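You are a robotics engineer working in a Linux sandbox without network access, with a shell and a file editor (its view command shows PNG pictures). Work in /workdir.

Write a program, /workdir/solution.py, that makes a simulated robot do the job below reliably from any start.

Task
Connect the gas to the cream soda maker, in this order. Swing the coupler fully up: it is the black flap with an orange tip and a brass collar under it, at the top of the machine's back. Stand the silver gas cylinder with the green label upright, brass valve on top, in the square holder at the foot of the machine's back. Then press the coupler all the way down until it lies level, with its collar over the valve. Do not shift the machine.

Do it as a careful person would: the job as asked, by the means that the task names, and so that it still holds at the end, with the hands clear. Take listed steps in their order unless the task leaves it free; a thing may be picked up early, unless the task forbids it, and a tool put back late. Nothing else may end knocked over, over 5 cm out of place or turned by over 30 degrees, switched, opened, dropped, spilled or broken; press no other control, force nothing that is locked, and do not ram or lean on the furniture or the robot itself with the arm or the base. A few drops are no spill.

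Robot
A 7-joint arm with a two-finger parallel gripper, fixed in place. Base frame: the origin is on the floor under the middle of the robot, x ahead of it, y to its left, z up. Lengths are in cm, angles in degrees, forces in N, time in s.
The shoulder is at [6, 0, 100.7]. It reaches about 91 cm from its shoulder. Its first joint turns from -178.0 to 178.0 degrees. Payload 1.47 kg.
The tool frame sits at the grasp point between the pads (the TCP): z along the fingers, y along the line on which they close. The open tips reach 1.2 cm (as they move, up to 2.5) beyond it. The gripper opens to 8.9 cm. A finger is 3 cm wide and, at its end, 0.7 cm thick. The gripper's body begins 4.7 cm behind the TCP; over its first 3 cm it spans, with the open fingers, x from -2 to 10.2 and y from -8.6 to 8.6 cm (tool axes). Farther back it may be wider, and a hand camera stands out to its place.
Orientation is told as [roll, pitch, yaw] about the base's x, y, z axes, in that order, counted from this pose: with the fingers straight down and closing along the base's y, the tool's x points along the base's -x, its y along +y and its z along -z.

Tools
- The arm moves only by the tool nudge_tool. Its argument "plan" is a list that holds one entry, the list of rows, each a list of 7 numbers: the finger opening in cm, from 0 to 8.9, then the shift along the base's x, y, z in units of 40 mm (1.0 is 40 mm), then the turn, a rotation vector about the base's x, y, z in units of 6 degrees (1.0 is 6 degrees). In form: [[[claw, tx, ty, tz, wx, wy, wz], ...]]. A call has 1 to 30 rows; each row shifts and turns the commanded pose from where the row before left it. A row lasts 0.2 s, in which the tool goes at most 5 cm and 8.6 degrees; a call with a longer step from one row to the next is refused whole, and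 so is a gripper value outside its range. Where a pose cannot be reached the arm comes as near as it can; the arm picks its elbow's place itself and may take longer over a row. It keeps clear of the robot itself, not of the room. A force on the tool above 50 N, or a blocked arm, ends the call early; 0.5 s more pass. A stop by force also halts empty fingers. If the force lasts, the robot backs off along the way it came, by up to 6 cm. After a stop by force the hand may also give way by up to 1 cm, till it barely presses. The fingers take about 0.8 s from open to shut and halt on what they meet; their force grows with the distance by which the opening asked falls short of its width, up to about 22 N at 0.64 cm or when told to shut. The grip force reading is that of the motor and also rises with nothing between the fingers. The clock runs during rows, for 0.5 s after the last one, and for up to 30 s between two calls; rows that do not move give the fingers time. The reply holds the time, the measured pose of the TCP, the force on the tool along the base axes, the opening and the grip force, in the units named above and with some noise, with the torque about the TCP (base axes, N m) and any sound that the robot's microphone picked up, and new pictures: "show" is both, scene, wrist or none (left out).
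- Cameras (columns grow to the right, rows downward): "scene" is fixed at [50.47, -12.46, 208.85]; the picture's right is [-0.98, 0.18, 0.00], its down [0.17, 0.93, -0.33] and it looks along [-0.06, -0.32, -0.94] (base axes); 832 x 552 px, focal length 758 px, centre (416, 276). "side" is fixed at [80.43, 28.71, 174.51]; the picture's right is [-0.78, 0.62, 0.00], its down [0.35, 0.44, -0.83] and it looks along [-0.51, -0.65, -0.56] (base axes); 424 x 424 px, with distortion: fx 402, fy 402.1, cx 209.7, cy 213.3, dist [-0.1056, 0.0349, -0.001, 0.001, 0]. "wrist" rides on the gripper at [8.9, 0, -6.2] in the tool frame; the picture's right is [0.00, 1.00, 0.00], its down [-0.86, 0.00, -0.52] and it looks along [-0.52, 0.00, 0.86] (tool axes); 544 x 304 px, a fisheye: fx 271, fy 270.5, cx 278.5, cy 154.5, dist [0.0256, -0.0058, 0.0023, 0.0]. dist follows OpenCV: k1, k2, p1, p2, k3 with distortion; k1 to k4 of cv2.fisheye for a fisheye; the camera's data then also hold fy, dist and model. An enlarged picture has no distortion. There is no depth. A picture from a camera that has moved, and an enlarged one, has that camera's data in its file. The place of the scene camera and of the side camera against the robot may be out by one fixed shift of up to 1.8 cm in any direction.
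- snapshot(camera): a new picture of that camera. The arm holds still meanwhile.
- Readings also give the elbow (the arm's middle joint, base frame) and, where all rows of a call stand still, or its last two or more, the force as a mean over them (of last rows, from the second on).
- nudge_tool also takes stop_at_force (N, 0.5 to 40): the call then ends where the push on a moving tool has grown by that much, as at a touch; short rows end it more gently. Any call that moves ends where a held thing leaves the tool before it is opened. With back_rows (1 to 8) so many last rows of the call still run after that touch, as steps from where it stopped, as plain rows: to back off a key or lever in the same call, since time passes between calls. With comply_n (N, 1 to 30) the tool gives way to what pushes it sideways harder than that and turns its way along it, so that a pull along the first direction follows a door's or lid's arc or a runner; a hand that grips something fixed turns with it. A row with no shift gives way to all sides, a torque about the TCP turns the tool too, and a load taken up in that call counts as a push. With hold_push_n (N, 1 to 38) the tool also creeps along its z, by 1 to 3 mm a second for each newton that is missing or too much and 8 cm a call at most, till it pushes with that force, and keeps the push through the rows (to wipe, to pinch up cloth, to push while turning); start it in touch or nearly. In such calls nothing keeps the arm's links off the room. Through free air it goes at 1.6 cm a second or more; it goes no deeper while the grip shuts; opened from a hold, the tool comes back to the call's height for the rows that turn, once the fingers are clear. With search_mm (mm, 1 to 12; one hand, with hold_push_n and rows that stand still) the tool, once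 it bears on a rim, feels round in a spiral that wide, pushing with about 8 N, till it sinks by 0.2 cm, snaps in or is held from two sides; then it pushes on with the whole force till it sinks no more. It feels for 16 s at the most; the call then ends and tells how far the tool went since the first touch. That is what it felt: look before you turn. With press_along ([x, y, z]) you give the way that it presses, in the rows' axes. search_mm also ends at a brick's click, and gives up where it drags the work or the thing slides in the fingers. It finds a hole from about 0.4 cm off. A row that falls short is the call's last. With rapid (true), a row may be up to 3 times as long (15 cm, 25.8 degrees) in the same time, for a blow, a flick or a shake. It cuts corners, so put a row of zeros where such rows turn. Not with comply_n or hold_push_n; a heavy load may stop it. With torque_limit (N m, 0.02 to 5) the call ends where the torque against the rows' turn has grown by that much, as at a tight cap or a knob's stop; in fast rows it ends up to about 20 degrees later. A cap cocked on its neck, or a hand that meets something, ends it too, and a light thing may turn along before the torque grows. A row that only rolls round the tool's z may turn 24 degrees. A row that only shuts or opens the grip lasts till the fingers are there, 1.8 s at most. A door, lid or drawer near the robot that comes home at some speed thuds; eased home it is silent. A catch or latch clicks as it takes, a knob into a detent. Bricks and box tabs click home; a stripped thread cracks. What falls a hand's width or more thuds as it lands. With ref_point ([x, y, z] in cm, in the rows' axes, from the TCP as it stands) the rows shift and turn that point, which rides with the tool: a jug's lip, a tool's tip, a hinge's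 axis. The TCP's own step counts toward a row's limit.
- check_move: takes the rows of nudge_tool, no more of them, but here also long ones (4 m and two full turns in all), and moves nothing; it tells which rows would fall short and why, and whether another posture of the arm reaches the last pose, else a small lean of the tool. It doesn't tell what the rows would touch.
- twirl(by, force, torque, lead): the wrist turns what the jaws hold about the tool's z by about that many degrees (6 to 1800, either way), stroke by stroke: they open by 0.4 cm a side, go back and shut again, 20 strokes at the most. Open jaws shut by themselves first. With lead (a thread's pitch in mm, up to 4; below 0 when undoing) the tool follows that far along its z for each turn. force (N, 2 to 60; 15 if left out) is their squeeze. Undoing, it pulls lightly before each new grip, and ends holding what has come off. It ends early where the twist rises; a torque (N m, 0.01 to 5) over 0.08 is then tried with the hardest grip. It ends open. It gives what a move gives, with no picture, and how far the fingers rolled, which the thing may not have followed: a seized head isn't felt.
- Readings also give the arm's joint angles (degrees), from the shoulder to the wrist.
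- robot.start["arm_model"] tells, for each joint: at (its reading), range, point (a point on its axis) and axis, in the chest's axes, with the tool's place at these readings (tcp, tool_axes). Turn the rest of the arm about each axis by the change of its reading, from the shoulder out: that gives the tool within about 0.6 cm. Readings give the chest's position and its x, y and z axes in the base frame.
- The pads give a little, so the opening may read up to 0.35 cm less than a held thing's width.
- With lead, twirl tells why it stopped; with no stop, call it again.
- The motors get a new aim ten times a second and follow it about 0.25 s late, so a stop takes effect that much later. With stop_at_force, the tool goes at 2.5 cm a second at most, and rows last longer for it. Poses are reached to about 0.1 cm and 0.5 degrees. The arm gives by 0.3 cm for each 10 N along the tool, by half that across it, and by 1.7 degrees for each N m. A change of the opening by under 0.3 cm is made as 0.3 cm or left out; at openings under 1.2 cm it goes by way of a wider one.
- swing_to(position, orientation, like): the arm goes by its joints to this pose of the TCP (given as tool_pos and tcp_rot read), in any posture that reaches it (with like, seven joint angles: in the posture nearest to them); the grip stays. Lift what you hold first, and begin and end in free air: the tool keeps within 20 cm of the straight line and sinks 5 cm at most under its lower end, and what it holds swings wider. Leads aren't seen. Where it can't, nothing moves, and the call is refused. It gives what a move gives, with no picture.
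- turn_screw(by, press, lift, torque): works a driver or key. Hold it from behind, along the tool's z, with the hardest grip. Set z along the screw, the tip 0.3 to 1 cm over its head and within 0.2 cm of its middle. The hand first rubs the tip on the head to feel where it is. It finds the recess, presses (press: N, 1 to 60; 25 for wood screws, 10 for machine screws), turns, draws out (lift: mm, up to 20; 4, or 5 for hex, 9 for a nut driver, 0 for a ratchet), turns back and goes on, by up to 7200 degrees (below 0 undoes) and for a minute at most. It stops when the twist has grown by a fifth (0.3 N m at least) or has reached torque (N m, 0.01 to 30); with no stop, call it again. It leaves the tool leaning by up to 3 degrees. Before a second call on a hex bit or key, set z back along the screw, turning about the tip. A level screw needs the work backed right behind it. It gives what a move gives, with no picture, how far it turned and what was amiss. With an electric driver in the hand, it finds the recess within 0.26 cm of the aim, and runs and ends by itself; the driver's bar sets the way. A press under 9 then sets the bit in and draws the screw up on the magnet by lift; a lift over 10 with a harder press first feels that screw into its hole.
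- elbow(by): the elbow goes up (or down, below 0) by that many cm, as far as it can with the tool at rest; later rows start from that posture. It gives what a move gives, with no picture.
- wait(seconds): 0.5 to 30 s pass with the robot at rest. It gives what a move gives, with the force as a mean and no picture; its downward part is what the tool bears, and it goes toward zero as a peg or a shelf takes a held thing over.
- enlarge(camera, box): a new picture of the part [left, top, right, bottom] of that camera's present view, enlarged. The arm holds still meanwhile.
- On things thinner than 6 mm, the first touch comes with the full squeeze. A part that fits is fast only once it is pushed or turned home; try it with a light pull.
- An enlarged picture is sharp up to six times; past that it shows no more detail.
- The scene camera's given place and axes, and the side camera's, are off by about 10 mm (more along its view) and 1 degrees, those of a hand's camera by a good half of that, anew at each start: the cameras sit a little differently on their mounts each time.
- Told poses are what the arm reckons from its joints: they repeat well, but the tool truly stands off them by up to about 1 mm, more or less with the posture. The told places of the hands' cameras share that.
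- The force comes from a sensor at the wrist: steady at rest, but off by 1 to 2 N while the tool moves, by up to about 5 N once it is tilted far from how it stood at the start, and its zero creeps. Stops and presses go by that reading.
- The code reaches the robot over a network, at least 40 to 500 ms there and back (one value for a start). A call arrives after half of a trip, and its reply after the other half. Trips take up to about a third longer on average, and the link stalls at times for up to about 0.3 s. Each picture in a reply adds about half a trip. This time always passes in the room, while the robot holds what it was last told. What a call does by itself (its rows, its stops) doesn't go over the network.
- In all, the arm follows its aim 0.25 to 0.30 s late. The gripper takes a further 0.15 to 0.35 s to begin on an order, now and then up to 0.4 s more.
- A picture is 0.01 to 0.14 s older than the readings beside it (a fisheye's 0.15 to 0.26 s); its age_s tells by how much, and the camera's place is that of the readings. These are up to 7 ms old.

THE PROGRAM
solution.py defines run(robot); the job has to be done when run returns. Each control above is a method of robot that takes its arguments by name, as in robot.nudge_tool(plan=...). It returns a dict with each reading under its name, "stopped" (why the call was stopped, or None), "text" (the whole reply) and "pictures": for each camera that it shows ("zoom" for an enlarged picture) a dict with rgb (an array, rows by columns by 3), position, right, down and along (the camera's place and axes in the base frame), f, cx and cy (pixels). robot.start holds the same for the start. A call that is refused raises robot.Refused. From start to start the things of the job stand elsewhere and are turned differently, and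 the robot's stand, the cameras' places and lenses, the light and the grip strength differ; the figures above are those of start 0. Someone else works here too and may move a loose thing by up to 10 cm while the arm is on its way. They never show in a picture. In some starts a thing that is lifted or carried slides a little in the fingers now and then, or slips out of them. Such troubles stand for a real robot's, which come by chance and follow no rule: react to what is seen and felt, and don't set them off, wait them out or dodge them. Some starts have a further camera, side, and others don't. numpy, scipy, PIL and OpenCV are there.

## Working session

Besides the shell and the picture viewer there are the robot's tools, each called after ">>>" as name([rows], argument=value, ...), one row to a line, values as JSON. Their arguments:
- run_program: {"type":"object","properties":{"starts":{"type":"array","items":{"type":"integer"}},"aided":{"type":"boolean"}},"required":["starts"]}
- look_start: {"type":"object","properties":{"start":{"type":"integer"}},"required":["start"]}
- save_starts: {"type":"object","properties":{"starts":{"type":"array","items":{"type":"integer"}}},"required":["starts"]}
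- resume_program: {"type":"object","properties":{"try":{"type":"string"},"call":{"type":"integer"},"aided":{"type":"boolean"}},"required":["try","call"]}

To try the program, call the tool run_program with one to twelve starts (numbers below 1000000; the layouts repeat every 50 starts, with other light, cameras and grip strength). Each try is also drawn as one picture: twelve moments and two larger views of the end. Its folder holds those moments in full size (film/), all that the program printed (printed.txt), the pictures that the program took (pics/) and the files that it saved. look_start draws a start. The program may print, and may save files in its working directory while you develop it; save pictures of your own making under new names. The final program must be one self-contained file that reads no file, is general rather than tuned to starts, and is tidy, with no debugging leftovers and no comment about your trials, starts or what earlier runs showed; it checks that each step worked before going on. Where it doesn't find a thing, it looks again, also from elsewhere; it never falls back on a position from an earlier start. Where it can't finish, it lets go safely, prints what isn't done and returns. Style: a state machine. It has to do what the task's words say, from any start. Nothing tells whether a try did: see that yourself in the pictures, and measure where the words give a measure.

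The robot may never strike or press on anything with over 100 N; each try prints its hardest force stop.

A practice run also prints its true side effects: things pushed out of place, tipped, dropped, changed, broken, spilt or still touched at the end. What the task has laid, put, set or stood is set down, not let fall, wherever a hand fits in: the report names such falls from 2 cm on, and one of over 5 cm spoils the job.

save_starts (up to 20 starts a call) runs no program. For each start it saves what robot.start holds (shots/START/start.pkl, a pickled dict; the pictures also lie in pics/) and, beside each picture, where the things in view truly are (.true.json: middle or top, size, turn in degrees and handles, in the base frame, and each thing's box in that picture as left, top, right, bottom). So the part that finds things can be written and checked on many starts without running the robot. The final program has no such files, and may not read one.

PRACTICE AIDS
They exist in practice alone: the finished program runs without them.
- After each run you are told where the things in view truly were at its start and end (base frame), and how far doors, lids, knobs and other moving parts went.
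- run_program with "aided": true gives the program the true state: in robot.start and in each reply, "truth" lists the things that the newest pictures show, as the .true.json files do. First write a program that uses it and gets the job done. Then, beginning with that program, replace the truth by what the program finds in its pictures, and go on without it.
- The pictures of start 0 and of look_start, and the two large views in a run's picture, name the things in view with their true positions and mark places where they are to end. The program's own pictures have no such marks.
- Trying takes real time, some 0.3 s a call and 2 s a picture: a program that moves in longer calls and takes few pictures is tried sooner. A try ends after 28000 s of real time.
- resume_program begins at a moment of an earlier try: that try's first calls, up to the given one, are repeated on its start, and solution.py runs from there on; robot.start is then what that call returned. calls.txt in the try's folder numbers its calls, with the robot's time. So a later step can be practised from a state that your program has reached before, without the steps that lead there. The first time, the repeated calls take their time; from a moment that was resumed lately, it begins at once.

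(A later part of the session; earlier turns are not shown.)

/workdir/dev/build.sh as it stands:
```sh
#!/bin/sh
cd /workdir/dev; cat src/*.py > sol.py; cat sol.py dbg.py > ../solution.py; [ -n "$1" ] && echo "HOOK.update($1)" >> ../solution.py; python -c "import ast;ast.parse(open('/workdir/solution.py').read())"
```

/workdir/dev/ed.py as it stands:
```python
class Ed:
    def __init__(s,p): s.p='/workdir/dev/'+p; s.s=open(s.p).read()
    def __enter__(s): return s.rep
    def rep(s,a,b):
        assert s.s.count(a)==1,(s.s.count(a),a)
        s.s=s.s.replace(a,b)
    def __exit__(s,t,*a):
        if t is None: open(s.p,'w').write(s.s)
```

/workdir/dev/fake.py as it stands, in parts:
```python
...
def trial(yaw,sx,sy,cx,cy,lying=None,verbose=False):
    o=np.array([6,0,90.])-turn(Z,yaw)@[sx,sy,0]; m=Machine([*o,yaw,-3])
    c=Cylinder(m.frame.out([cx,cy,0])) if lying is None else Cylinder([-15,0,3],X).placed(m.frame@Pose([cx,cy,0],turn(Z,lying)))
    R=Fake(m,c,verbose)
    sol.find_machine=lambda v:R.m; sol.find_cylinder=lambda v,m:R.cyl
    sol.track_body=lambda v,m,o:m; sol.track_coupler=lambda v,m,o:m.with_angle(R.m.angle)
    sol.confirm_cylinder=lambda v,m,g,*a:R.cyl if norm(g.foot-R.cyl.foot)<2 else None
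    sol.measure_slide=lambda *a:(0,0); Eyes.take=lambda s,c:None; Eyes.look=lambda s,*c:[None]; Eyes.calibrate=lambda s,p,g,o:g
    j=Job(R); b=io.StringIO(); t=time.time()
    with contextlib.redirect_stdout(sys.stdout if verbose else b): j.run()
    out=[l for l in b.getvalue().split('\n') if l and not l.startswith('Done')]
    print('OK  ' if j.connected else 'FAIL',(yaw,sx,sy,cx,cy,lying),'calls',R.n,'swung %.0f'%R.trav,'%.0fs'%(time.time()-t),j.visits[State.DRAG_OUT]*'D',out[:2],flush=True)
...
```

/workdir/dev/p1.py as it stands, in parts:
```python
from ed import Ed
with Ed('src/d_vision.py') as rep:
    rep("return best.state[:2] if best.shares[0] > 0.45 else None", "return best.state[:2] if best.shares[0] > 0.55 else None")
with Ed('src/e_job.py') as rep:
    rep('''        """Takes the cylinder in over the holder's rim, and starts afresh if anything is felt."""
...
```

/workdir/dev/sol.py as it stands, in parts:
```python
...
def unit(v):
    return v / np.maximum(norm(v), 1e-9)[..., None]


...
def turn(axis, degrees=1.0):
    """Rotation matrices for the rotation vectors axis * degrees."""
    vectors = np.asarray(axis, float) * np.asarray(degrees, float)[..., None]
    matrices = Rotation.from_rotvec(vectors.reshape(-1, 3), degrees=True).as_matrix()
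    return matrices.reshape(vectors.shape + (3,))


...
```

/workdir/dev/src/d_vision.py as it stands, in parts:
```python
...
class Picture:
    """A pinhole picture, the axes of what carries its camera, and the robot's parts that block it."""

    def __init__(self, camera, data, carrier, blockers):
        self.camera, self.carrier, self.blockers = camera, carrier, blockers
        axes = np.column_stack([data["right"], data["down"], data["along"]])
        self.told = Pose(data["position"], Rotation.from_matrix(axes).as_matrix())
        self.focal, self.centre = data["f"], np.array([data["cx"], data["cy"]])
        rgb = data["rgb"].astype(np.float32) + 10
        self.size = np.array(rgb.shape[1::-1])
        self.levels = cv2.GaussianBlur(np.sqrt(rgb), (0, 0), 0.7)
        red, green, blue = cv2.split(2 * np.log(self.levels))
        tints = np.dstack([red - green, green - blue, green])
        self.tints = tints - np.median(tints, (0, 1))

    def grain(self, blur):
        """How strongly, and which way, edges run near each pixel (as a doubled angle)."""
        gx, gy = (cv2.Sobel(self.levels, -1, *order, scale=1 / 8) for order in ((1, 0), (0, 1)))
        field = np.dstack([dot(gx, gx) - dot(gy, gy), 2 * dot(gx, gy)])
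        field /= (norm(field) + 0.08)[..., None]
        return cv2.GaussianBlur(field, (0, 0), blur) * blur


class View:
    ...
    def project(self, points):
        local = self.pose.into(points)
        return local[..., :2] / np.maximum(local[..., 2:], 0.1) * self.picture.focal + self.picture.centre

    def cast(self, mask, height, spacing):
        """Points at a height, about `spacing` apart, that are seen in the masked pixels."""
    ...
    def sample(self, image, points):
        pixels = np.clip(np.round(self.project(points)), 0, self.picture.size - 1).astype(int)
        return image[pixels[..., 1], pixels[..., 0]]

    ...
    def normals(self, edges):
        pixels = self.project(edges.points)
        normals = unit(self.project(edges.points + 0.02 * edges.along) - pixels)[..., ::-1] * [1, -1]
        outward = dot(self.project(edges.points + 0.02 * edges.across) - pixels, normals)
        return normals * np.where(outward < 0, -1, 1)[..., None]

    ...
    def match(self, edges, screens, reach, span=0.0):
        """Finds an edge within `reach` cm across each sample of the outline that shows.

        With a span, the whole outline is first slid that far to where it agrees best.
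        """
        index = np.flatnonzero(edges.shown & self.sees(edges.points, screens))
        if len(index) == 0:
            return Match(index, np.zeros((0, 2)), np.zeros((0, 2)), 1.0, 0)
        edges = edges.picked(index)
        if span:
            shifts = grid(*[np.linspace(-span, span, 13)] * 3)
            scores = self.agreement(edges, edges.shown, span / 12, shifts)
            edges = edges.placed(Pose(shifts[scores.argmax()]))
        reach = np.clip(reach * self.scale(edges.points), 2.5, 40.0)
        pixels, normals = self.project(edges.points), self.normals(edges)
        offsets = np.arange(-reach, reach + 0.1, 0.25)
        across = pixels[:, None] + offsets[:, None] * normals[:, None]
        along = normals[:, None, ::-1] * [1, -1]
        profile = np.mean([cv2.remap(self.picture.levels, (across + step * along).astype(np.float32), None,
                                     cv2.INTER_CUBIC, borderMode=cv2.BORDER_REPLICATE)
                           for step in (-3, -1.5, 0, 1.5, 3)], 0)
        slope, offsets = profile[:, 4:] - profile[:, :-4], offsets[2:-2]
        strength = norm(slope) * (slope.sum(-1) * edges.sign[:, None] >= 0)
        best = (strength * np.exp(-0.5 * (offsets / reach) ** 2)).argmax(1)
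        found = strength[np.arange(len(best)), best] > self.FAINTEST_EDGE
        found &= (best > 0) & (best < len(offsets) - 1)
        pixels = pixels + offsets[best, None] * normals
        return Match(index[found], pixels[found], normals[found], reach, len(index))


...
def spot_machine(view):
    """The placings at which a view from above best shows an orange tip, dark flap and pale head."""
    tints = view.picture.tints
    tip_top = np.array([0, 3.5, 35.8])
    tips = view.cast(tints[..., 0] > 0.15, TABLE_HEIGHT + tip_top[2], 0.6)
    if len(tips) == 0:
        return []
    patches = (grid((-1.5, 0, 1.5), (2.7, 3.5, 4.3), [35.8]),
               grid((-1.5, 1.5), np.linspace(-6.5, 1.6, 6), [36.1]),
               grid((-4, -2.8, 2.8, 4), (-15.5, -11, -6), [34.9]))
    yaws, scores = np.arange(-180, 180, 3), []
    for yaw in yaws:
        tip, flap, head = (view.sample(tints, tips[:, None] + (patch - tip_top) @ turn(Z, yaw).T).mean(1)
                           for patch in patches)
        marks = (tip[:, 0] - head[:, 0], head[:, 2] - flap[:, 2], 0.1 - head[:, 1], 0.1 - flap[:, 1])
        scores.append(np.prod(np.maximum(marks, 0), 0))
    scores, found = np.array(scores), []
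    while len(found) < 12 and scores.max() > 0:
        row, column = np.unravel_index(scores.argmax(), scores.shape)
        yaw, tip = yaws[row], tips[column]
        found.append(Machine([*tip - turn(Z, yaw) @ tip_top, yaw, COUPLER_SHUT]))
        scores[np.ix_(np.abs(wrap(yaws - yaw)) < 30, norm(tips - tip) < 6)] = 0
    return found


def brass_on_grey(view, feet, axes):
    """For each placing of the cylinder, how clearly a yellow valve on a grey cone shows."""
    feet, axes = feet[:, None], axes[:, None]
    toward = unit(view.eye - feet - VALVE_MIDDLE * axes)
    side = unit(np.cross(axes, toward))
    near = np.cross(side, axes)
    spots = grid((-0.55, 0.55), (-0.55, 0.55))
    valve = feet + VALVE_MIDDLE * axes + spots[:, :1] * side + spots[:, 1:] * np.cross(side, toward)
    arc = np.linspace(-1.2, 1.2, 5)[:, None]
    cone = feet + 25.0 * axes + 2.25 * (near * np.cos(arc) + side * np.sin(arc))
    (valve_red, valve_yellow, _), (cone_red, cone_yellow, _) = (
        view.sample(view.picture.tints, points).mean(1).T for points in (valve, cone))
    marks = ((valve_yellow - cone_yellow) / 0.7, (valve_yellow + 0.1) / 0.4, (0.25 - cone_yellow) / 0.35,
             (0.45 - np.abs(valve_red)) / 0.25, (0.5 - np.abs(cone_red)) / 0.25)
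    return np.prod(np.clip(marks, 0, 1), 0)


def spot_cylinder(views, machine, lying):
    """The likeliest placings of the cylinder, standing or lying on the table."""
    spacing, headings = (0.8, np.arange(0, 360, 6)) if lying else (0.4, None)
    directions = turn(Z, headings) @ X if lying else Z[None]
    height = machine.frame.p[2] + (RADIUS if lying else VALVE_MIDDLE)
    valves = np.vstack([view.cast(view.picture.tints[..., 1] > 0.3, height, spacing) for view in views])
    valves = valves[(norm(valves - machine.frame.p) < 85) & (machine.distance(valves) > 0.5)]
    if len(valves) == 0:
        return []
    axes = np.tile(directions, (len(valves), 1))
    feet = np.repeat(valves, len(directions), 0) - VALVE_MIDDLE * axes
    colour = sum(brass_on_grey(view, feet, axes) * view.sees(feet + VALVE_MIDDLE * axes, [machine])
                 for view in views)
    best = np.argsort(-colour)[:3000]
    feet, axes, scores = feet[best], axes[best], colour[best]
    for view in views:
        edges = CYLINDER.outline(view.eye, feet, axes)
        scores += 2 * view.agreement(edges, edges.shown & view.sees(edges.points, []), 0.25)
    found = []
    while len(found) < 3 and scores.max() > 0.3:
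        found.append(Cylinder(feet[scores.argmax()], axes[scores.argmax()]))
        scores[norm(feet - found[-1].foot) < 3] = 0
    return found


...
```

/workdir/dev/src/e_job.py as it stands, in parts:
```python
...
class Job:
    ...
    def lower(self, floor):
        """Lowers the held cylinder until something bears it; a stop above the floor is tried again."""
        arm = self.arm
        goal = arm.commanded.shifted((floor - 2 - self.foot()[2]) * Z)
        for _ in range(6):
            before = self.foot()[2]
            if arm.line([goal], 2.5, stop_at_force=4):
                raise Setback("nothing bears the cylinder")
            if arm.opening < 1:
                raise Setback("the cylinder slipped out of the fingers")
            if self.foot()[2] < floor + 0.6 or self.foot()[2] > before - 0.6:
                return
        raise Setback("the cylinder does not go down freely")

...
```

```bash
cd /workdir/dev; sed -i 's/sol.measure_slide=lambda \*a:(0,0)/sol.find_hold=lambda *a:None/' fake.py; cat > p2.py <<'EOF'
from ed import Ed
with Ed('src/d_vision.py') as rep:
    rep('''"""A pinhole picture, the axes of what carries its camera, and the robot's parts that block it."""''','''"""A pinhole picture, the axes of its camera's carrier, and the robot's parts that block it."""''')
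    rep('''        return local[..., :2] / np.maximum(local[..., 2:], 0.1) * self.picture.focal + self.picture.centre
''','''        slopes = local[..., :2] / np.maximum(local[..., 2:], 0.1)
        return slopes * self.picture.focal + self.picture.centre
''')
    rep('''        normals = unit(self.project(edges.points + 0.02 * edges.along) - pixels)[..., ::-1] * [1, -1]
''','''        tangents = unit(self.project(edges.points + 0.02 * edges.along) - pixels)
        normals = tangents[..., ::-1] * [1, -1]
''')
    rep('''        profile = np.mean([cv2.remap(self.picture.levels, (across + step * along).astype(np.float32), None,
                                     cv2.INTER_CUBIC, borderMode=cv2.BORDER_REPLICATE)
                           for step in (-3, -1.5, 0, 1.5, 3)], 0)
''','''        profile = np.mean([self.picture.levels_at(across + step * along)
                           for step in (-3, -1.5, 0, 1.5, 3)], 0)
''')
    rep('''    def grain(self, blur):''','''    def levels_at(self, pixels):
        return cv2.remap(self.levels, pixels.astype(np.float32), None, cv2.INTER_CUBIC,
                         borderMode=cv2.BORDER_REPLICATE)

    def grain(self, blur):''')
    rep('''        tip, flap, head = (view.sample(tints, tips[:, None] + (patch - tip_top) @ turn(Z, yaw).T).mean(1)
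                           for patch in patches)
        marks = (tip[:, 0] - head[:, 0], head[:, 2] - flap[:, 2], 0.1 - head[:, 1], 0.1 - flap[:, 1])
''','''        places = (tips[:, None] + (patch - tip_top) @ turn(Z, yaw).T for patch in patches)
        tip, flap, head = (view.sample(tints, points).mean(1).T for points in places)
        marks = (tip[0] - head[0], head[2] - flap[2], 0.1 - head[1], 0.1 - flap[1])
''')
    rep('''    marks = ((valve_yellow - cone_yellow) / 0.7, (valve_yellow + 0.1) / 0.4, (0.25 - cone_yellow) / 0.35,
             (0.45 - np.abs(valve_red)) / 0.25, (0.5 - np.abs(cone_red)) / 0.25)
''','''    marks = ((valve_yellow - cone_yellow) / 0.7,
             (valve_yellow + 0.1) / 0.4, (0.45 - np.abs(valve_red)) / 0.25,
             (0.25 - cone_yellow) / 0.35, (0.5 - np.abs(cone_red)) / 0.25)
''')
    rep('''    valves = np.vstack([view.cast(view.picture.tints[..., 1] > 0.3, height, spacing) for view in views])
''','''    valves = np.vstack([view.cast(view.picture.tints[..., 1] > 0.3, height, spacing)
                        for view in views])
''')
with Ed('src/e_job.py') as rep:
    rep('"""Lowers the held cylinder until something bears it; a stop above the floor is tried again."""','"""Lowers the held cylinder until something bears it; it goes on after a passing touch."""')
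EOF
python p2.py; sh build.sh; awk 'length>100{print FILENAME": "FNR": "length}' src/*.py; OMP_NUM_THREADS=1 timeout 500 python fake.py 1 6 2>&1 | tail -12
```

```text
OK   (65, -60, 35, -19, -15, None) calls 65 swung 655 8s  []
OK   (65, -57, 16, -1, -24, None) calls 70 swung 703 8s  []
OK   (-25, -66, 19, -28, -25, None) calls 59 swung 520 10s  []
OK   (65, -53, 14, -15, 0, None) calls 60 swung 571 5s  []
OK   (110, -63, 10, -32, -13, None) calls 71 swung 770 5s  []
OK   (110, -67, 28, -26, -5, None) calls 70 swung 810 5s  []
```

>>> run_program(starts=[50,52,54,55,57,58,76,77,78,79], aided=true)

```text
start 50: the program ran to its end; ended at 147 s after 96 calls; force stops 0; side effects: none; picture: runs/025_start50/film.png
truly, at the start (base frame, cm): gas cylinder coupler middle [60.1, -37.5, 124.2], turned to -3.0 degrees (shut -3.0, open 110.0); spare gas cylinder middle [42.1, -58.7, 105.0], turned 133.0 degrees; gas cylinder bay top [60.4, -36.8, 92.0], turned -25.0 degrees
truly, at the end (base frame, cm): gas cylinder coupler middle [60.1, -37.5, 124.4], turned to -0.6 degrees (shut -3.0, open 110.0); spare gas cylinder middle [60.4, -36.7, 107.0], turned 101.0 degrees; soda maker gas button middle [55.2, -48.1, 125.4], slid to -0.0 (shut 0.0, open 0.4); soda maker clamp middle [54.9, -48.7, 117.6], slid to 0.05 (shut 0.0, open 3.8); soda maker middle [57.5, -43.1, 107.5], turned -25.0 degrees
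truly, parts that move: gas cylinder coupler turns from -3 (shut) to 110 (open) degrees: -3 at the start, -3 to 110 on the way, -0.6 at the end; soda maker gas button slides from 0 (shut) to 4 (open) mm: -0 at the start, -0 to -0 on the way, -0 at the end; soda maker clamp slides from 0 (shut) to 38 (open) mm: 0.2 at the start, 0.2 to 0.5 on the way, 0.5 at the end
Done: the gas is connected; the machine is 0.0 cm from where it was.
locate survey assess lift_coupler assess pick_up carry cross_rim set_in assess press_coupler assess finish

start 52: the program ran to its end; ended at 147 s after 95 calls; force stops 0; side effects: none; picture: runs/025_start52/film.png
truly, at the start (base frame, cm): gas cylinder coupler middle [49.5, -41.1, 124.2], turned to -3.0 degrees (shut -3.0, open 110.0); spare gas cylinder middle [21.4, -53.9, 105.0], turned -171.0 degrees; gas cylinder bay top [49.8, -40.4, 92.0], turned -25.0 degrees; notebook middle [56.6, -2.1, 90.6], turned 139.0 degrees
truly, at the end (base frame, cm): gas cylinder coupler middle [49.5, -41.0, 124.4], turned to -0.6 degrees (shut -3.0, open 110.0); spare gas cylinder middle [49.7, -40.4, 107.0], turned -162.0 degrees; soda maker gas button middle [44.5, -51.6, 125.4], slid to -0.0 (shut 0.0, open 0.4); soda maker clamp middle [44.3, -52.2, 117.6], slid to 0.05 (shut 0.0, open 3.8); soda maker middle [46.9, -46.6, 107.5], turned -25.0 degrees
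truly, parts that move: gas cylinder coupler turns from -3 (shut) to 110 (open) degrees: -3 at the start, -3 to 110 on the way, -0.6 at the end; soda maker gas button slides from 0 (shut) to 4 (open) mm: -0 at the start, -0 to -0 on the way, -0 at the end; soda maker clamp slides from 0 (shut) to 38 (open) mm: 0.2 at the start, 0.2 to 0.5 on the way, 0.5 at the end
Done: the gas is connected; the machine is 0.0 cm from where it was.
locate survey assess lift_coupler assess pick_up carry cross_rim set_in assess press_coupler assess finish

start 54: the program ran to its end; ended at 141 s after 95 calls; force stops 0; side effects: none; picture: runs/025_start54/film.png
truly, at the start (base frame, cm): gas cylinder coupler middle [44.6, 45.9, 124.2], turned to -3.0 degrees (shut -3.0, open 110.0); spare gas cylinder middle [40.3, 15.6, 105.0], turned 37.0 degrees; gas cylinder bay top [43.9, 46.3, 92.0], turned 65.0 degrees; soda maker gas button middle [55.2, 41.0, 125.4], slid to -0.0 (shut 0.0, open 0.4); soda maker clamp middle [55.8, 40.7, 117.7], slid to 0.02 (shut 0.0, open 3.8); soda maker middle [50.2, 43.3, 107.5], turned 65.0 degrees
truly, at the end (base frame, cm): gas cylinder coupler middle [44.6, 45.9, 124.4], turned to -0.6 degrees (shut -3.0, open 110.0); spare gas cylinder middle [43.8, 46.2, 107.0], turned 55.0 degrees; soda maker gas button middle [55.2, 41.0, 125.4], slid to -0.0 (shut 0.0, open 0.4); soda maker clamp middle [55.8, 40.7, 117.6], slid to 0.04 (shut 0.0, open 3.8); soda maker middle [50.2, 43.3, 107.5], turned 65.0 degrees
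truly, parts that move: gas cylinder coupler turns from -3 (shut) to 110 (open) degrees: -3 at the start, -3 to 110 on the way, -0.6 at the end; soda maker gas button slides from 0 (shut) to 4 (open) mm: -0 at the start, -0 to -0 on the way, -0 at the end; soda maker clamp slides from 0 (shut) to 38 (open) mm: 0.2 at the start, 0.2 to 0.4 on the way, 0.4 at the end
Done: the gas is connected; the machine is 0.0 cm from where it was.
locate survey assess lift_coupler assess pick_up carry cross_rim set_in assess press_coupler assess finish

start 55: the program ran to its end; ended at 147 s after 99 calls; force stops 0; side effects: none; picture: runs/025_start55/film.png
truly, at the start (base frame, cm): gas cylinder coupler middle [51.7, 45.9, 124.2], turned to -3.0 degrees (shut -3.0, open 110.0); spare gas cylinder middle [66.5, 10.0, 105.0], turned -153.0 degrees; gas cylinder bay top [51.0, 46.3, 92.0], turned 65.0 degrees
truly, at the end (base frame, cm): gas cylinder coupler middle [51.6, 46.0, 124.4], turned to -0.6 degrees (shut -3.0, open 110.0); spare gas cylinder middle [50.6, 46.6, 107.0], turned -133.0 degrees; gas cylinder bay top [51.0, 46.3, 92.0], turned 65.0 degrees; soda maker gas button middle [62.2, 41.0, 125.4], slid to -0.0 (shut 0.0, open 0.4); soda maker clamp middle [62.8, 40.7, 117.6], slid to 0.05 (shut 0.0, open 3.8); soda maker middle [57.2, 43.3, 107.5], turned 65.0 degrees
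truly, parts that move: gas cylinder coupler turns from -3 (shut) to 110 (open) degrees: -3 at the start, -3 to 110 on the way, -0.6 at the end; soda maker gas button slides from 0 (shut) to 4 (open) mm: -0 at the start, -0 to -0 on the way, -0 at the end; soda maker clamp slides from 0 (shut) to 38 (open) mm: 0.2 at the start, 0.2 to 0.5 on the way, 0.5 at the end
Done: the gas is connected; the machine is 0.0 cm from where it was.
locate survey assess lift_coupler assess pick_up carry cross_rim set_in assess press_coupler assess finish

start 57: the program ran to its end; ended at 164 s after 96 calls; force stops 0; side effects: none; picture: runs/025_start57/film.png
truly, at the start (base frame, cm): gas cylinder coupler middle [45.9, -51.7, 124.2], turned to -3.0 degrees (shut -3.0, open 110.0); spare gas cylinder middle [6.9, -60.7, 105.0], turned 44.0 degrees; gas cylinder bay top [46.3, -51.0, 92.0], turned -25.0 degrees; notebook middle [53.0, -12.7, 90.6], turned 139.0 degrees
truly, at the end (base frame, cm): gas cylinder coupler middle [45.9, -51.6, 124.4], turned to -0.6 degrees (shut -3.0, open 110.0); spare gas cylinder middle [46.6, -50.8, 107.0], turned 74.0 degrees; gas cylinder bay top [46.2, -51.0, 92.0], turned -25.0 degrees; soda maker gas button middle [41.0, -62.2, 125.4], slid to -0.0 (shut 0.0, open 0.4); soda maker clamp middle [40.7, -62.9, 117.6], slid to 0.04 (shut 0.0, open 3.8); soda maker middle [43.3, -57.3, 107.5], turned -25.0 degrees
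truly, parts that move: gas cylinder coupler turns from -3 (shut) to 110 (open) degrees: -3 at the start, -3 to 110 on the way, -0.6 at the end; soda maker gas button slides from 0 (shut) to 4 (open) mm: -0 at the start, -0 to -0 on the way, -0 at the end; soda maker clamp slides from 0 (shut) to 38 (open) mm: 0.2 at the start, 0.2 to 0.4 on the way, 0.4 at the end
Done: the gas is connected; the machine is 0.0 cm from where it was.
locate survey assess lift_coupler assess pick_up carry cross_rim set_in assess press_coupler assess finish

start 58: the program ran to its end; ended at 157 s after 98 calls; force stops 0; side effects: none; picture: runs/025_start58/film.png
truly, at the start (base frame, cm): gas cylinder coupler middle [64.0, -9.1, 124.2], turned to -3.0 degrees (shut -3.0, open 110.0); spare gas cylinder middle [43.6, -32.5, 105.0], turned -140.0 degrees; gas cylinder bay top [63.8, -8.3, 92.0], turned 20.0 degrees; notebook middle [41.5, 23.5, 90.6], turned -176.0 degrees; soda maker middle [66.1, -14.8, 107.5], turned 20.0 degrees; soda maker gas button middle [68.0, -20.0, 125.4], slid to -0.0 (shut 0.0, open 0.4)
truly, at the end (base frame, cm): gas cylinder coupler middle [64.0, -9.0, 124.4], turned to -0.6 degrees (shut -3.0, open 110.0); spare gas cylinder middle [63.5, -8.6, 107.0], turned -130.0 degrees; soda maker gas button middle [68.0, -20.0, 125.4], slid to -0.0 (shut 0.0, open 0.4); soda maker clamp middle [68.2, -20.6, 117.6], slid to 0.05 (shut 0.0, open 3.8); soda maker middle [66.1, -14.8, 107.5], turned 20.0 degrees
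truly, parts that move: gas cylinder coupler turns from -3 (shut) to 110 (open) degrees: -3 at the start, -3 to 110 on the way, -0.6 at the end; soda maker gas button slides from 0 (shut) to 4 (open) mm: -0 at the start, -0 to -0 on the way, -0 at the end; soda maker clamp slides from 0 (shut) to 38 (open) mm: 0.2 at the start, 0.2 to 0.5 on the way, 0.5 at the end
Done: the gas is connected; the machine is 0.0 cm from where it was.
locate survey assess lift_coupler assess pick_up carry cross_rim set_in assess press_coupler assess finish

start 76: the program ran to its end; ended at 145 s after 98 calls; force stops 0; side effects: none; picture: runs/025_start76/film.png
truly, at the start (base frame, cm): gas cylinder coupler middle [53.0, -37.5, 124.2], turned to -3.0 degrees (shut -3.0, open 110.0); spare gas cylinder middle [20.6, -37.5, 105.0], turned -145.0 degrees; gas cylinder bay top [53.3, -36.8, 92.0], turned -25.0 degrees; notebook middle [60.1, 1.4, 90.6], turned 139.0 degrees; soda maker middle [50.4, -43.1, 107.5], turned -25.0 degrees
truly, at the end (base frame, cm): gas cylinder coupler middle [53.0, -37.5, 124.4], turned to -0.6 degrees (shut -3.0, open 110.0); spare gas cylinder middle [53.5, -36.6, 107.0], turned -117.0 degrees; soda maker gas button middle [48.1, -48.1, 125.4], slid to -0.0 (shut 0.0, open 0.4); soda maker clamp middle [47.8, -48.7, 117.6], slid to 0.05 (shut 0.0, open 3.8); soda maker middle [50.4, -43.1, 107.5], turned -25.0 degrees
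truly, parts that move: gas cylinder coupler turns from -3 (shut) to 110 (open) degrees: -3 at the start, -3 to 110 on the way, -0.6 at the end; soda maker gas button slides from 0 (shut) to 4 (open) mm: -0 at the start, -0 to -0 on the way, -0 at the end; soda maker clamp slides from 0 (shut) to 38 (open) mm: 0.2 at the start, 0.2 to 0.5 on the way, 0.5 at the end
Done: the gas is connected; the machine is 0.0 cm from where it was.
locate survey assess lift_coupler assess pick_up carry cross_rim set_in assess press_coupler assess finish

start 77: the program ran to its end; ended at 188 s after 128 calls; force stops 0; side effects: none; picture: runs/025_start77/film.png
truly, at the start (base frame, cm): gas cylinder coupler middle [69.0, 5.9, 124.2], turned to -3.0 degrees (shut -3.0, open 110.0); spare gas cylinder middle [44.6, -27.4, 105.0], turned -95.0 degrees; gas cylinder bay top [68.8, 6.7, 92.0], turned 20.0 degrees; soda maker gas button middle [73.0, -5.0, 125.4], slid to -0.0 (shut 0.0, open 0.4); soda maker clamp middle [73.2, -5.6, 117.7], slid to 0.02 (shut 0.0, open 3.8); soda maker middle [71.1, 0.2, 107.5], turned 20.0 degrees
truly, at the end (base frame, cm): gas cylinder coupler middle [69.0, 6.0, 124.4], turned to -0.6 degrees (shut -3.0, open 110.0); spare gas cylinder middle [68.8, 6.9, 107.0], turned -59.0 degrees; gas cylinder bay top [68.8, 6.7, 92.0], turned 20.0 degrees; soda maker gas button middle [73.0, -5.0, 125.4], slid to -0.0 (shut 0.0, open 0.4); soda maker clamp middle [73.2, -5.6, 117.6], slid to 0.04 (shut 0.0, open 3.8); soda maker middle [71.1, 0.2, 107.5], turned 20.0 degrees
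truly, parts that move: gas cylinder coupler turns from -3 (shut) to 110 (open) degrees: -3 at the start, -3 to 110 on the way, -0.6 at the end; soda maker gas button slides from 0 (shut) to 4 (open) mm: -0 at the start, -0 to -0 on the way, -0 at the end; soda maker clamp slides from 0 (shut) to 38 (open) mm: 0.2 at the start, 0.2 to 0.4 on the way, 0.4 at the end
Setback in PICK_UP: the cylinder did not come up with the hand
Done: the gas is connected; the machine is 0.0 cm from where it was.
locate survey assess lift_coupler assess pick_up recover assess pick_up carry cross_rim set_in assess press_coupler assess finish

start 78: the program ran to its end; ended at 160 s after 100 calls; force stops 0; side effects: none; picture: runs/025_start78/film.png
truly, at the start (base frame, cm): gas cylinder coupler middle [45.9, -51.7, 124.2], turned to -3.0 degrees (shut -3.0, open 110.0); spare gas cylinder middle [30.1, -75.9, 105.0], turned 99.0 degrees; gas cylinder bay top [46.3, -51.0, 92.0], turned -25.0 degrees; notebook middle [53.0, -12.7, 90.6], turned 139.0 degrees
truly, at the end (base frame, cm): gas cylinder coupler middle [46.0, -51.7, 124.4], turned to -0.6 degrees (shut -3.0, open 110.0); spare gas cylinder middle [46.0, -51.0, 107.0], turned 67.0 degrees; soda maker gas button middle [41.0, -62.2, 125.4], slid to -0.0 (shut 0.0, open 0.4); soda maker clamp middle [40.7, -62.9, 117.6], slid to 0.05 (shut 0.0, open 3.8); soda maker middle [43.3, -57.3, 107.5], turned -25.0 degrees
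truly, parts that move: gas cylinder coupler turns from -3 (shut) to 110 (open) degrees: -3 at the start, -3 to 110 on the way, -0.6 at the end; soda maker gas button slides from 0 (shut) to 4 (open) mm: -0 at the start, -0 to -0 on the way, -0 at the end; soda maker clamp slides from 0 (shut) to 38 (open) mm: 0.2 at the start, 0.2 to 0.5 on the way, 0.5 at the end
Done: the gas is connected; the machine is 0.0 cm from where it was.
locate survey assess lift_coupler assess pick_up carry cross_rim set_in assess press_coupler assess finish

start 79: the program ran to its end; ended at 132 s after 93 calls; force stops 0; side effects: none; picture: runs/025_start79/film.png
truly, at the start (base frame, cm): gas cylinder coupler middle [64.0, 10.9, 124.2], turned to -3.0 degrees (shut -3.0, open 110.0); spare gas cylinder middle [47.7, -6.1, 105.0], turned 97.0 degrees; gas cylinder bay top [63.8, 11.7, 92.0], turned 20.0 degrees; soda maker gas button middle [68.0, 0.0, 125.4], slid to -0.0 (shut 0.0, open 0.4); soda maker clamp middle [68.2, -0.6, 117.7], slid to 0.02 (shut 0.0, open 3.8); soda maker middle [66.1, 5.2, 107.5], turned 20.0 degrees
truly, at the end (base frame, cm): gas cylinder coupler middle [64.0, 11.0, 124.4], turned to -0.6 degrees (shut -3.0, open 110.0); spare gas cylinder middle [63.7, 11.8, 107.0], turned 104.0 degrees; soda maker gas button middle [68.0, 0.0, 125.4], slid to -0.0 (shut 0.0, open 0.4); soda maker clamp middle [68.2, -0.6, 117.6], slid to 0.04 (shut 0.0, open 3.8); soda maker middle [66.1, 5.2, 107.5], turned 20.0 degrees
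truly, parts that move: gas cylinder coupler turns from -3 (shut) to 110 (open) degrees: -3 at the start, -3 to 110 on the way, -0.6 at the end; soda maker gas button slides from 0 (shut) to 4 (open) mm: -0 at the start, -0 to -0 on the way, -0 at the end; soda maker clamp slides from 0 (shut) to 38 (open) mm: 0.2 at the start, 0.2 to 0.4 on the way, 0.4 at the end
Done: the gas is connected; the machine is 0.0 cm from where it was.
locate survey assess lift_coupler assess pick_up carry cross_rim set_in assess press_coupler assess finish
```

```bash
cd /workdir/dev; python dig.py 025; grep -n -A45 '== pick_up' ../runs/025_start77/full.txt | cut -c1-230 | sed -n 1,75p
```

```text
025_start50 gap 7.1 off>10: [] ref 0 body 0.86 cpl 0.75 cal 0.82 [-3.0, 110.0, 110.7, -0.3] ev 0.68 slide [(0.0, 0.54), (-0.1, 0.43), (-0.2, 0.47)] side 
025_start52 gap -1.6 off>10: [] ref 0 body 0.75 cpl 0.76 cal 0.76 [-3.6, 109.8, 109.4, -0.9] ev 0.64 slide [(-0.0, 0.84), (0.0, 0.84), (0.0, 0.78)] side 
025_start54 gap 3.1 off>10: [12] ref 0 body 0.92 cpl 0.79 cal 0.80 [-2.8, 110.1, 110.2, -0.0] ev 0.72 slide [(-0.3, 0.62), (-0.3, 0.6), (-0.3, 0.6)] side 
025_start55 gap 4.8 off>10: [] ref 0 body 0.85 cpl 0.82 cal 0.86 [-2.8, 110.0, 109.9, -0.2] ev 0.68 slide [(-0.3, 0.75), (-0.3, 0.76), (-0.3, 0.75)] side 
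025_start57 gap 4.5 off>10: [] ref 0 body 0.86 cpl 0.69 cal 0.82 [-3.0, 109.8, 109.7, -1.0] ev 0.68 slide [(-0.2, 0.65), (-0.3, 0.67), (-0.2, 0.71)] side 
025_start58 gap 4.4 off>10: [] ref 0 body 0.86 cpl 0.80 cal 0.81 [-3.3, 109.6, 109.7, -0.3] ev 0.72 slide [(-0.2, 0.73), (-0.2, 0.7), (-0.2, 0.78)] side 
025_start76 gap 0.8 off>10: [12] ref 0 body 0.89 cpl 0.72 cal 0.79 [-3.0, 110.1, 110.5, -0.7] ev 0.71 slide [(-0.2, 0.72), (-0.2, 0.72), (-0.1, 0.72)] side 
025_start77 gap 2.3 off>10: [] ref 0 body 0.87 cpl 0.76 cal 0.86 [-2.8, 109.9, 110.1, 110.2, 0.4] ev 0.69 slide [(3.4, 0.8), (-0.1, 0.8), (-0.1, 0.73), (-0.1, 0.8)] side 
025_start78 gap 4.3 off>10: [11, 25] ref 0 body 0.80 cpl 0.80 cal 0.46 [-3.1, 109.7, 109.9, -0.1] ev 0.69 slide [(-0.3, 0.78), (-0.2, 0.73), (-0.2, 0.81)] side 
025_start79 gap 4.2 off>10: [] ref 0 body 0.92 cpl 0.77 cal 0.79 [-2.8, 109.8, 109.8, -0.1] ev 0.73 slide [(-0.3, 0.71), (-0.2, 0.74), (-0.3, 0.72)] side 
74:== pick_up
75-   #43 nudge t=52.0 [-13.1   -3.9   51.92] [-28 -26  20 109  55  20 -46] gap 3.8 F [-0.3 -0.1 -0.6] T [ 0.01 -0.09  0.02] w 8.87 rows 1  
76-   #44 swing t=61.0 [-15.2 -17.1  33.4] [-27 -16   8 118  57  28 -55] gap 9.2 F [ 0.1  0.2 -0.2] T [-0.01 -0.01 -0.01] w 8.87 off-like 0   
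77-   #45 swing t=62.9 [-15.5  -14.1   34.27] [-32 -20  13 117  42  34 -35] gap 7.4 F [0.1 0.1 0. ] T [-0.01  0.02  0.  ] w 8.87 off-like 1   
78-   #46 swing t=64.1 [-16.63 -12.02  34.01] [-38 -23  20 116  29  40 -17] gap 5.6 F [-0.2  0.  -0.9] T [ 0.01 -0.07  0.03] w 8.87 off-like 1   
79-   #47 swing t=65.3 [-18.56 -11.13  33.49] [-43 -26  25 115  13  46   3] gap 4.2 F [ 0.2 -0.3  0.1] T [0.03 0.03 0.03] w 8.87 off-like 2   
80-   #48 swing t=66.4 [-21.24 -11.25  33.23] [-50 -30  33 114   0  52  22] gap 3.1 F [0.1 0.  0. ] T [0.01 0.02 0.01] w 8.87 off-like 1   
81-   #49 swing t=67.6 [-24.45 -12.1   34.11] [-56 -32  40 112 -14  59  41] gap 2.9 F [0.  0.1 0. ] T [-0.01  0.01  0.  ] w 8.87 off-like 1   
82-   #50 swing t=68.8 [-27.73 -12.73  36.44] [-63 -36  47 111 -28  66  60] gap 3.6 F [0.3 0.4 0.4] T [ 0.01  0.03 -0.04] w 8.87 off-like 1   
83-   #51 swing t=70.0 [-30.29 -12.47  40.11] [-65 -35  53 109 -47  75  83] gap 4.3 F [0.  0.  0.3] T [0.04 0.01 0.01] w 8.87 off-like 6 [-70. -40.  54. 110. -41.  72.  79.]  
84-   #52 pic 18 wrist true cyl [-34.53 -23.67  15.12] tilt 0 in hand [-21.1    0.17  17.96]
85-      fit confirm_cylinder [-0.06 -0.14] shares [0.77]
86-        evidence wrist [-34.59 -23.97   0.  ]  0.69
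87-   #53 nudge t=72.8 [-31.12 -14.5   30.54] [-64 -36  54 124 -49  67  94] gap 3.7 F [0.3 0.2 0.4] T [ 0.05  0.02 -0.02] w 8.87 rows 10  
88-   #54 pic 19 wrist true cyl [-34.53 -23.67  15.12] tilt 0 in hand [-12.41   0.05  13.39]
89-      fit confirm_cylinder [-0.01  0.01] shares [0.74]
90-        evidence wrist [-34.6  -23.94   0.  ]  0.79
91-   #55 nudge t=75.2 [-31.81 -16.37  23.07] [-67 -34  58 133 -53  62 105] gap 4.9 F [0.1 0.1 0.3] T [0.04 0.01 0.  ] w 8.87 rows 8  
92-   #56 pic 20 wrist true cyl [-34.53 -23.67  15.12] tilt 0 in hand [-5.7   0.04  9.56]
93-      fit confirm_cylinder [ 0.02 -0.04] shares [0.56]
94-        evidence wrist [-34.58 -24.03   0.  ]  0.71
95-   #57 nudge t=77.2 [-33.04 -20.06  19.51] [-74 -31  61 136 -59  56 111] gap 7.3 F [0.2 0.  0.3] T [ 0.04  0.02 -0.01] w 8.87 rows 6  
96-   #58 pic 21 wrist true cyl [-34.53 -23.67  15.12] tilt 0 in hand [-3.24  0.15  4.9 ]
97-      fit confirm_cylinder [-0.03  0.04] shares [0.66]
98-        evidence wrist [-34.62 -23.93   0.  ]  0.76
99-   #59 nudge t=79.0 [-34.43 -23.67  16.93] [-81 -27  64 136 -66  52 117] gap 9.7 F [0.4 0.5 0.2] T [ 0.02  0.02 -0.04] w 8.87 rows 5  
100-   #60 nudge t=81.0 [-34.48 -23.61  16.95] [-81 -27  64 136 -66  52 117] gap 9.7 F [-0.8  0.4  0.5] T [ 0.04 -0.05  0.05] w 5.92 rows 1  
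101-   #61 nudge t=82.4 [-34.49 -23.59  20.5 ] [-78 -29  58 134 -63  52 111] gap 8.5 F [-1.3  0.1  0.6] T [ 0.13  0.06 -0.02] w 5.92 rows 4  
102-Setback in PICK_UP: the cylinder did not come up with the hand
103-== recover
104-   #62 wait t=83.5 [-34.49 -23.58  20.5 ] [-78 -29  58 134 -63  52 111] gap 8.5 F [-1.5  0.   1.4] T [0.07 0.07 0.  ] w 5.92   
105-   #63 pic 22 wrist true cyl [-34.53 -23.67  15.12] tilt 0 in hand [-5.18  0.01  1.47]
106-      fit find_hold [-0.4   0.05 -0.09  0.23] shares [0.56]
107-      fit find_hold [ 3.37 -0.15 -0.1   0.86] shares [0.8]
108-      fit find_hold [ 3.42 -0.02 -0.11  1.25] shares [0.75]
109-      fit find_hold [ 6.91  0.88 -0.1   0.32] shares [0.12]
110-      fit find_hold [ 7.67  1.3  -0.23  0.28] shares [0.12]
111-   #64 nudge t=84.9 [-34.54 -23.58  20.49] [-77 -29  58 134 -63  52 111] gap 8.4 F [-1.4  0.   1. ] T [0.02 0.05 0.02] w 5.89 rows 5 stopped in row 3: the force on the tool changed by as much as was aske 
112-   #65 nudge t=86.3 [-34.46 -23.65  20.49] [-78 -29  58 134 -63  52 111] gap 8.5 F [0.1 0.  0.1] T [0.02 0.01 0.  ] w 7.63 rows 1  
113-   #66 nudge t=89.3 [-32.1  -17.28  32.37] [-65 -35  51 122 -51  65  92] gap 4.4 F [ 0.2 -0.4  0.4] T [ 0.08  0.01 -0.01] w 7.63 rows 12  
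114-   -> State.ASSESS machine [ 68.91   6.68  89.88  20.06 109.89] cyl (array([ 44.59, -27.65,  90.  ]), array([-34.63, -23.89,   0.12]), array([-0.,  0.,  1.])) cpu 0.4
115-== assess
116-   #67 pic 23 scene true cyl [-34.62 -23.63  15.12] tilt 0 in hand [-14.93   0.23  11.02]
117-   #68 pic 24 wrist true cyl [-34.62 -23.63  15.12] tilt 0 in hand [-14.93   0.23  11.02]
118-   #69 pic 25 side true cyl [-34.62 -23.63  15.12] tilt 0 in hand [-14.93   0.23  11.02]
119-      fit track_body [68.91  6.68 20.05] shares [0.87 0.   0.9 ]
--
130:== pick_up
131-   #70 nudge t=92.4 [-32.11 -17.28  32.31] [-65 -35  51 123 -51  65  92] gap 4.4 F [ 0.4 -0.1  0.4] T [ 0.07  0.02 -0.04] w 8.84 rows 1  
132-   #71 swing t=100.0 [-31.58 -15.12  35.98] [-49 -28  42 117 -57  75  92] gap 3.3 F [0.3 0.4 0.3] T [ 0.03  0.02 -0.03] w 8.84 off-like 1   
133-   #72 swing t=101.1 [-31.25 -13.75  38.41] [-34 -23  34 113 -62  85  93] gap 4.9 F [0.4 0.1 0.5] T [ 0.07  0.03 -0.06] w 8.84 off-like 1   
134-   #73 swing t=102.2 [-30.56 -12.73  40.1 ] [-20 -18  26 107 -67  95  93] gap 7.7 F [0.2 0.2 0.1] T [ 0.01  0.01 -0.02] w 8.84 off-like 0   
135-   #74 pic 26 wrist true cyl [-34.62 -23.63  15.12] tilt 0 in hand [-21.09   0.21  17.74]
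136-      fit confirm_cylinder [-0.01 -0.02] shares [0.73]
137-        evidence wrist [-34.69 -23.94   0.  ]  0.68
138-   #75 nudge t=105.0 [-31.23 -14.53  30.61] [-20 -19  24 122 -67  88 105] gap 7.2 F [0.4 0.2 0.4] T [ 0.05  0.02 -0.05] w 8.84 rows 10  
139-   #76 pic 27 wrist true cyl [-34.62 -23.63  15.12] tilt 0 in hand [-12.45   0.13  13.4 ]
140-      fit confirm_cylinder [0.01 0.01] shares [0.76]
141-        evidence wrist [-34.67 -23.93   0.  ]  0.79
142-   #77 nudge t=107.5 [-31.93 -16.36  23.07] [-20 -16  23 131 -70  82 114] gap 8.5 F [0.2 0.  0.3] T [ 0.05  0.01 -0.01] w 8.84 rows 8  
143-   #78 pic 28 wrist true cyl [-34.62 -23.63  15.12] tilt 0 in hand [-5.67  0.05  9.55]
144-      fit confirm_cylinder [-0.01  0.03] shares [0.61]
145-        evidence wrist [-34.68 -23.87   0.  ]  0.72
146-   #79 nudge t=109.5 [-33.23 -19.88  19.47] [-23 -14  20 134 -75  77 119] gap 9.9 F [0.1 0.2 0.3] T [ 0.05  0.01 -0.01] w 8.84 rows 6  
147-   #80 pic 29 wrist true cyl [-34.62 -23.63  15.12] tilt 0 in hand [-3.17  0.03  4.99]
148-      fit confirm_cylinder [-0.01 -0.01] shares [0.72]
149-        evidence wrist [-34.71 -23.88   0.  ]  0.79
150-   #81 nudge t=112.1 [-34.55 -23.57  16.97] [-26 -11  16 135 -80  72 122] gap 11.6 F [0.2 0.2 0.3] T [ 0.04  0.02 -0.02] w 8.84 rows 5  
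151-   #82 nudge t=114.1 [-34.51 -23.46  17.  ] [-26 -11  16 135 -80  72 123] gap 11.6 F [-0.7  1.   0.4] T [ 0.02 -0.03 -0.01] w 5.92 rows 1  
152-   #83 nudge t=115.5 [-34.51 -23.56  20.47] [-25 -14  16 133 -78  72 117] gap 10.3 F [  0.3   0.3 -10. ] T [ 0.05  0.02 -0.03] w 5.89 rows 4  
153-   -> State.CARRY machine [ 68.91   6.68  89.88  20.06 110.14] cyl None cpu 7.0
154-== carry
155-   #84 swing t=119.8 [-32.7  -21.21  20.5 ] [-32 -21  22 139 -79  60 115] gap 6.3 F [ 0.1 -0.1 -9.7] T [0.1  0.03 0.  ] w 5.89 off-like 1   
156-   #85 swing t=121.6 [-29.1  -16.6   20.49] [-36 -20  35 136 -72  66 115] gap 6.4 F [  0.1  -0.1 -10.1] T [0.07 0.02 0.  ] w 5.89 off-like 1   
157-   #86 swing t=123.5 [-25.44 -12.08  20.56] [-45 -18  52 130 -66  72 115] gap 7.2 F [ 0.3  0.1 -9.8] T [ 0.09  0.03 -0.02] w 5.89 off-like 2   
```

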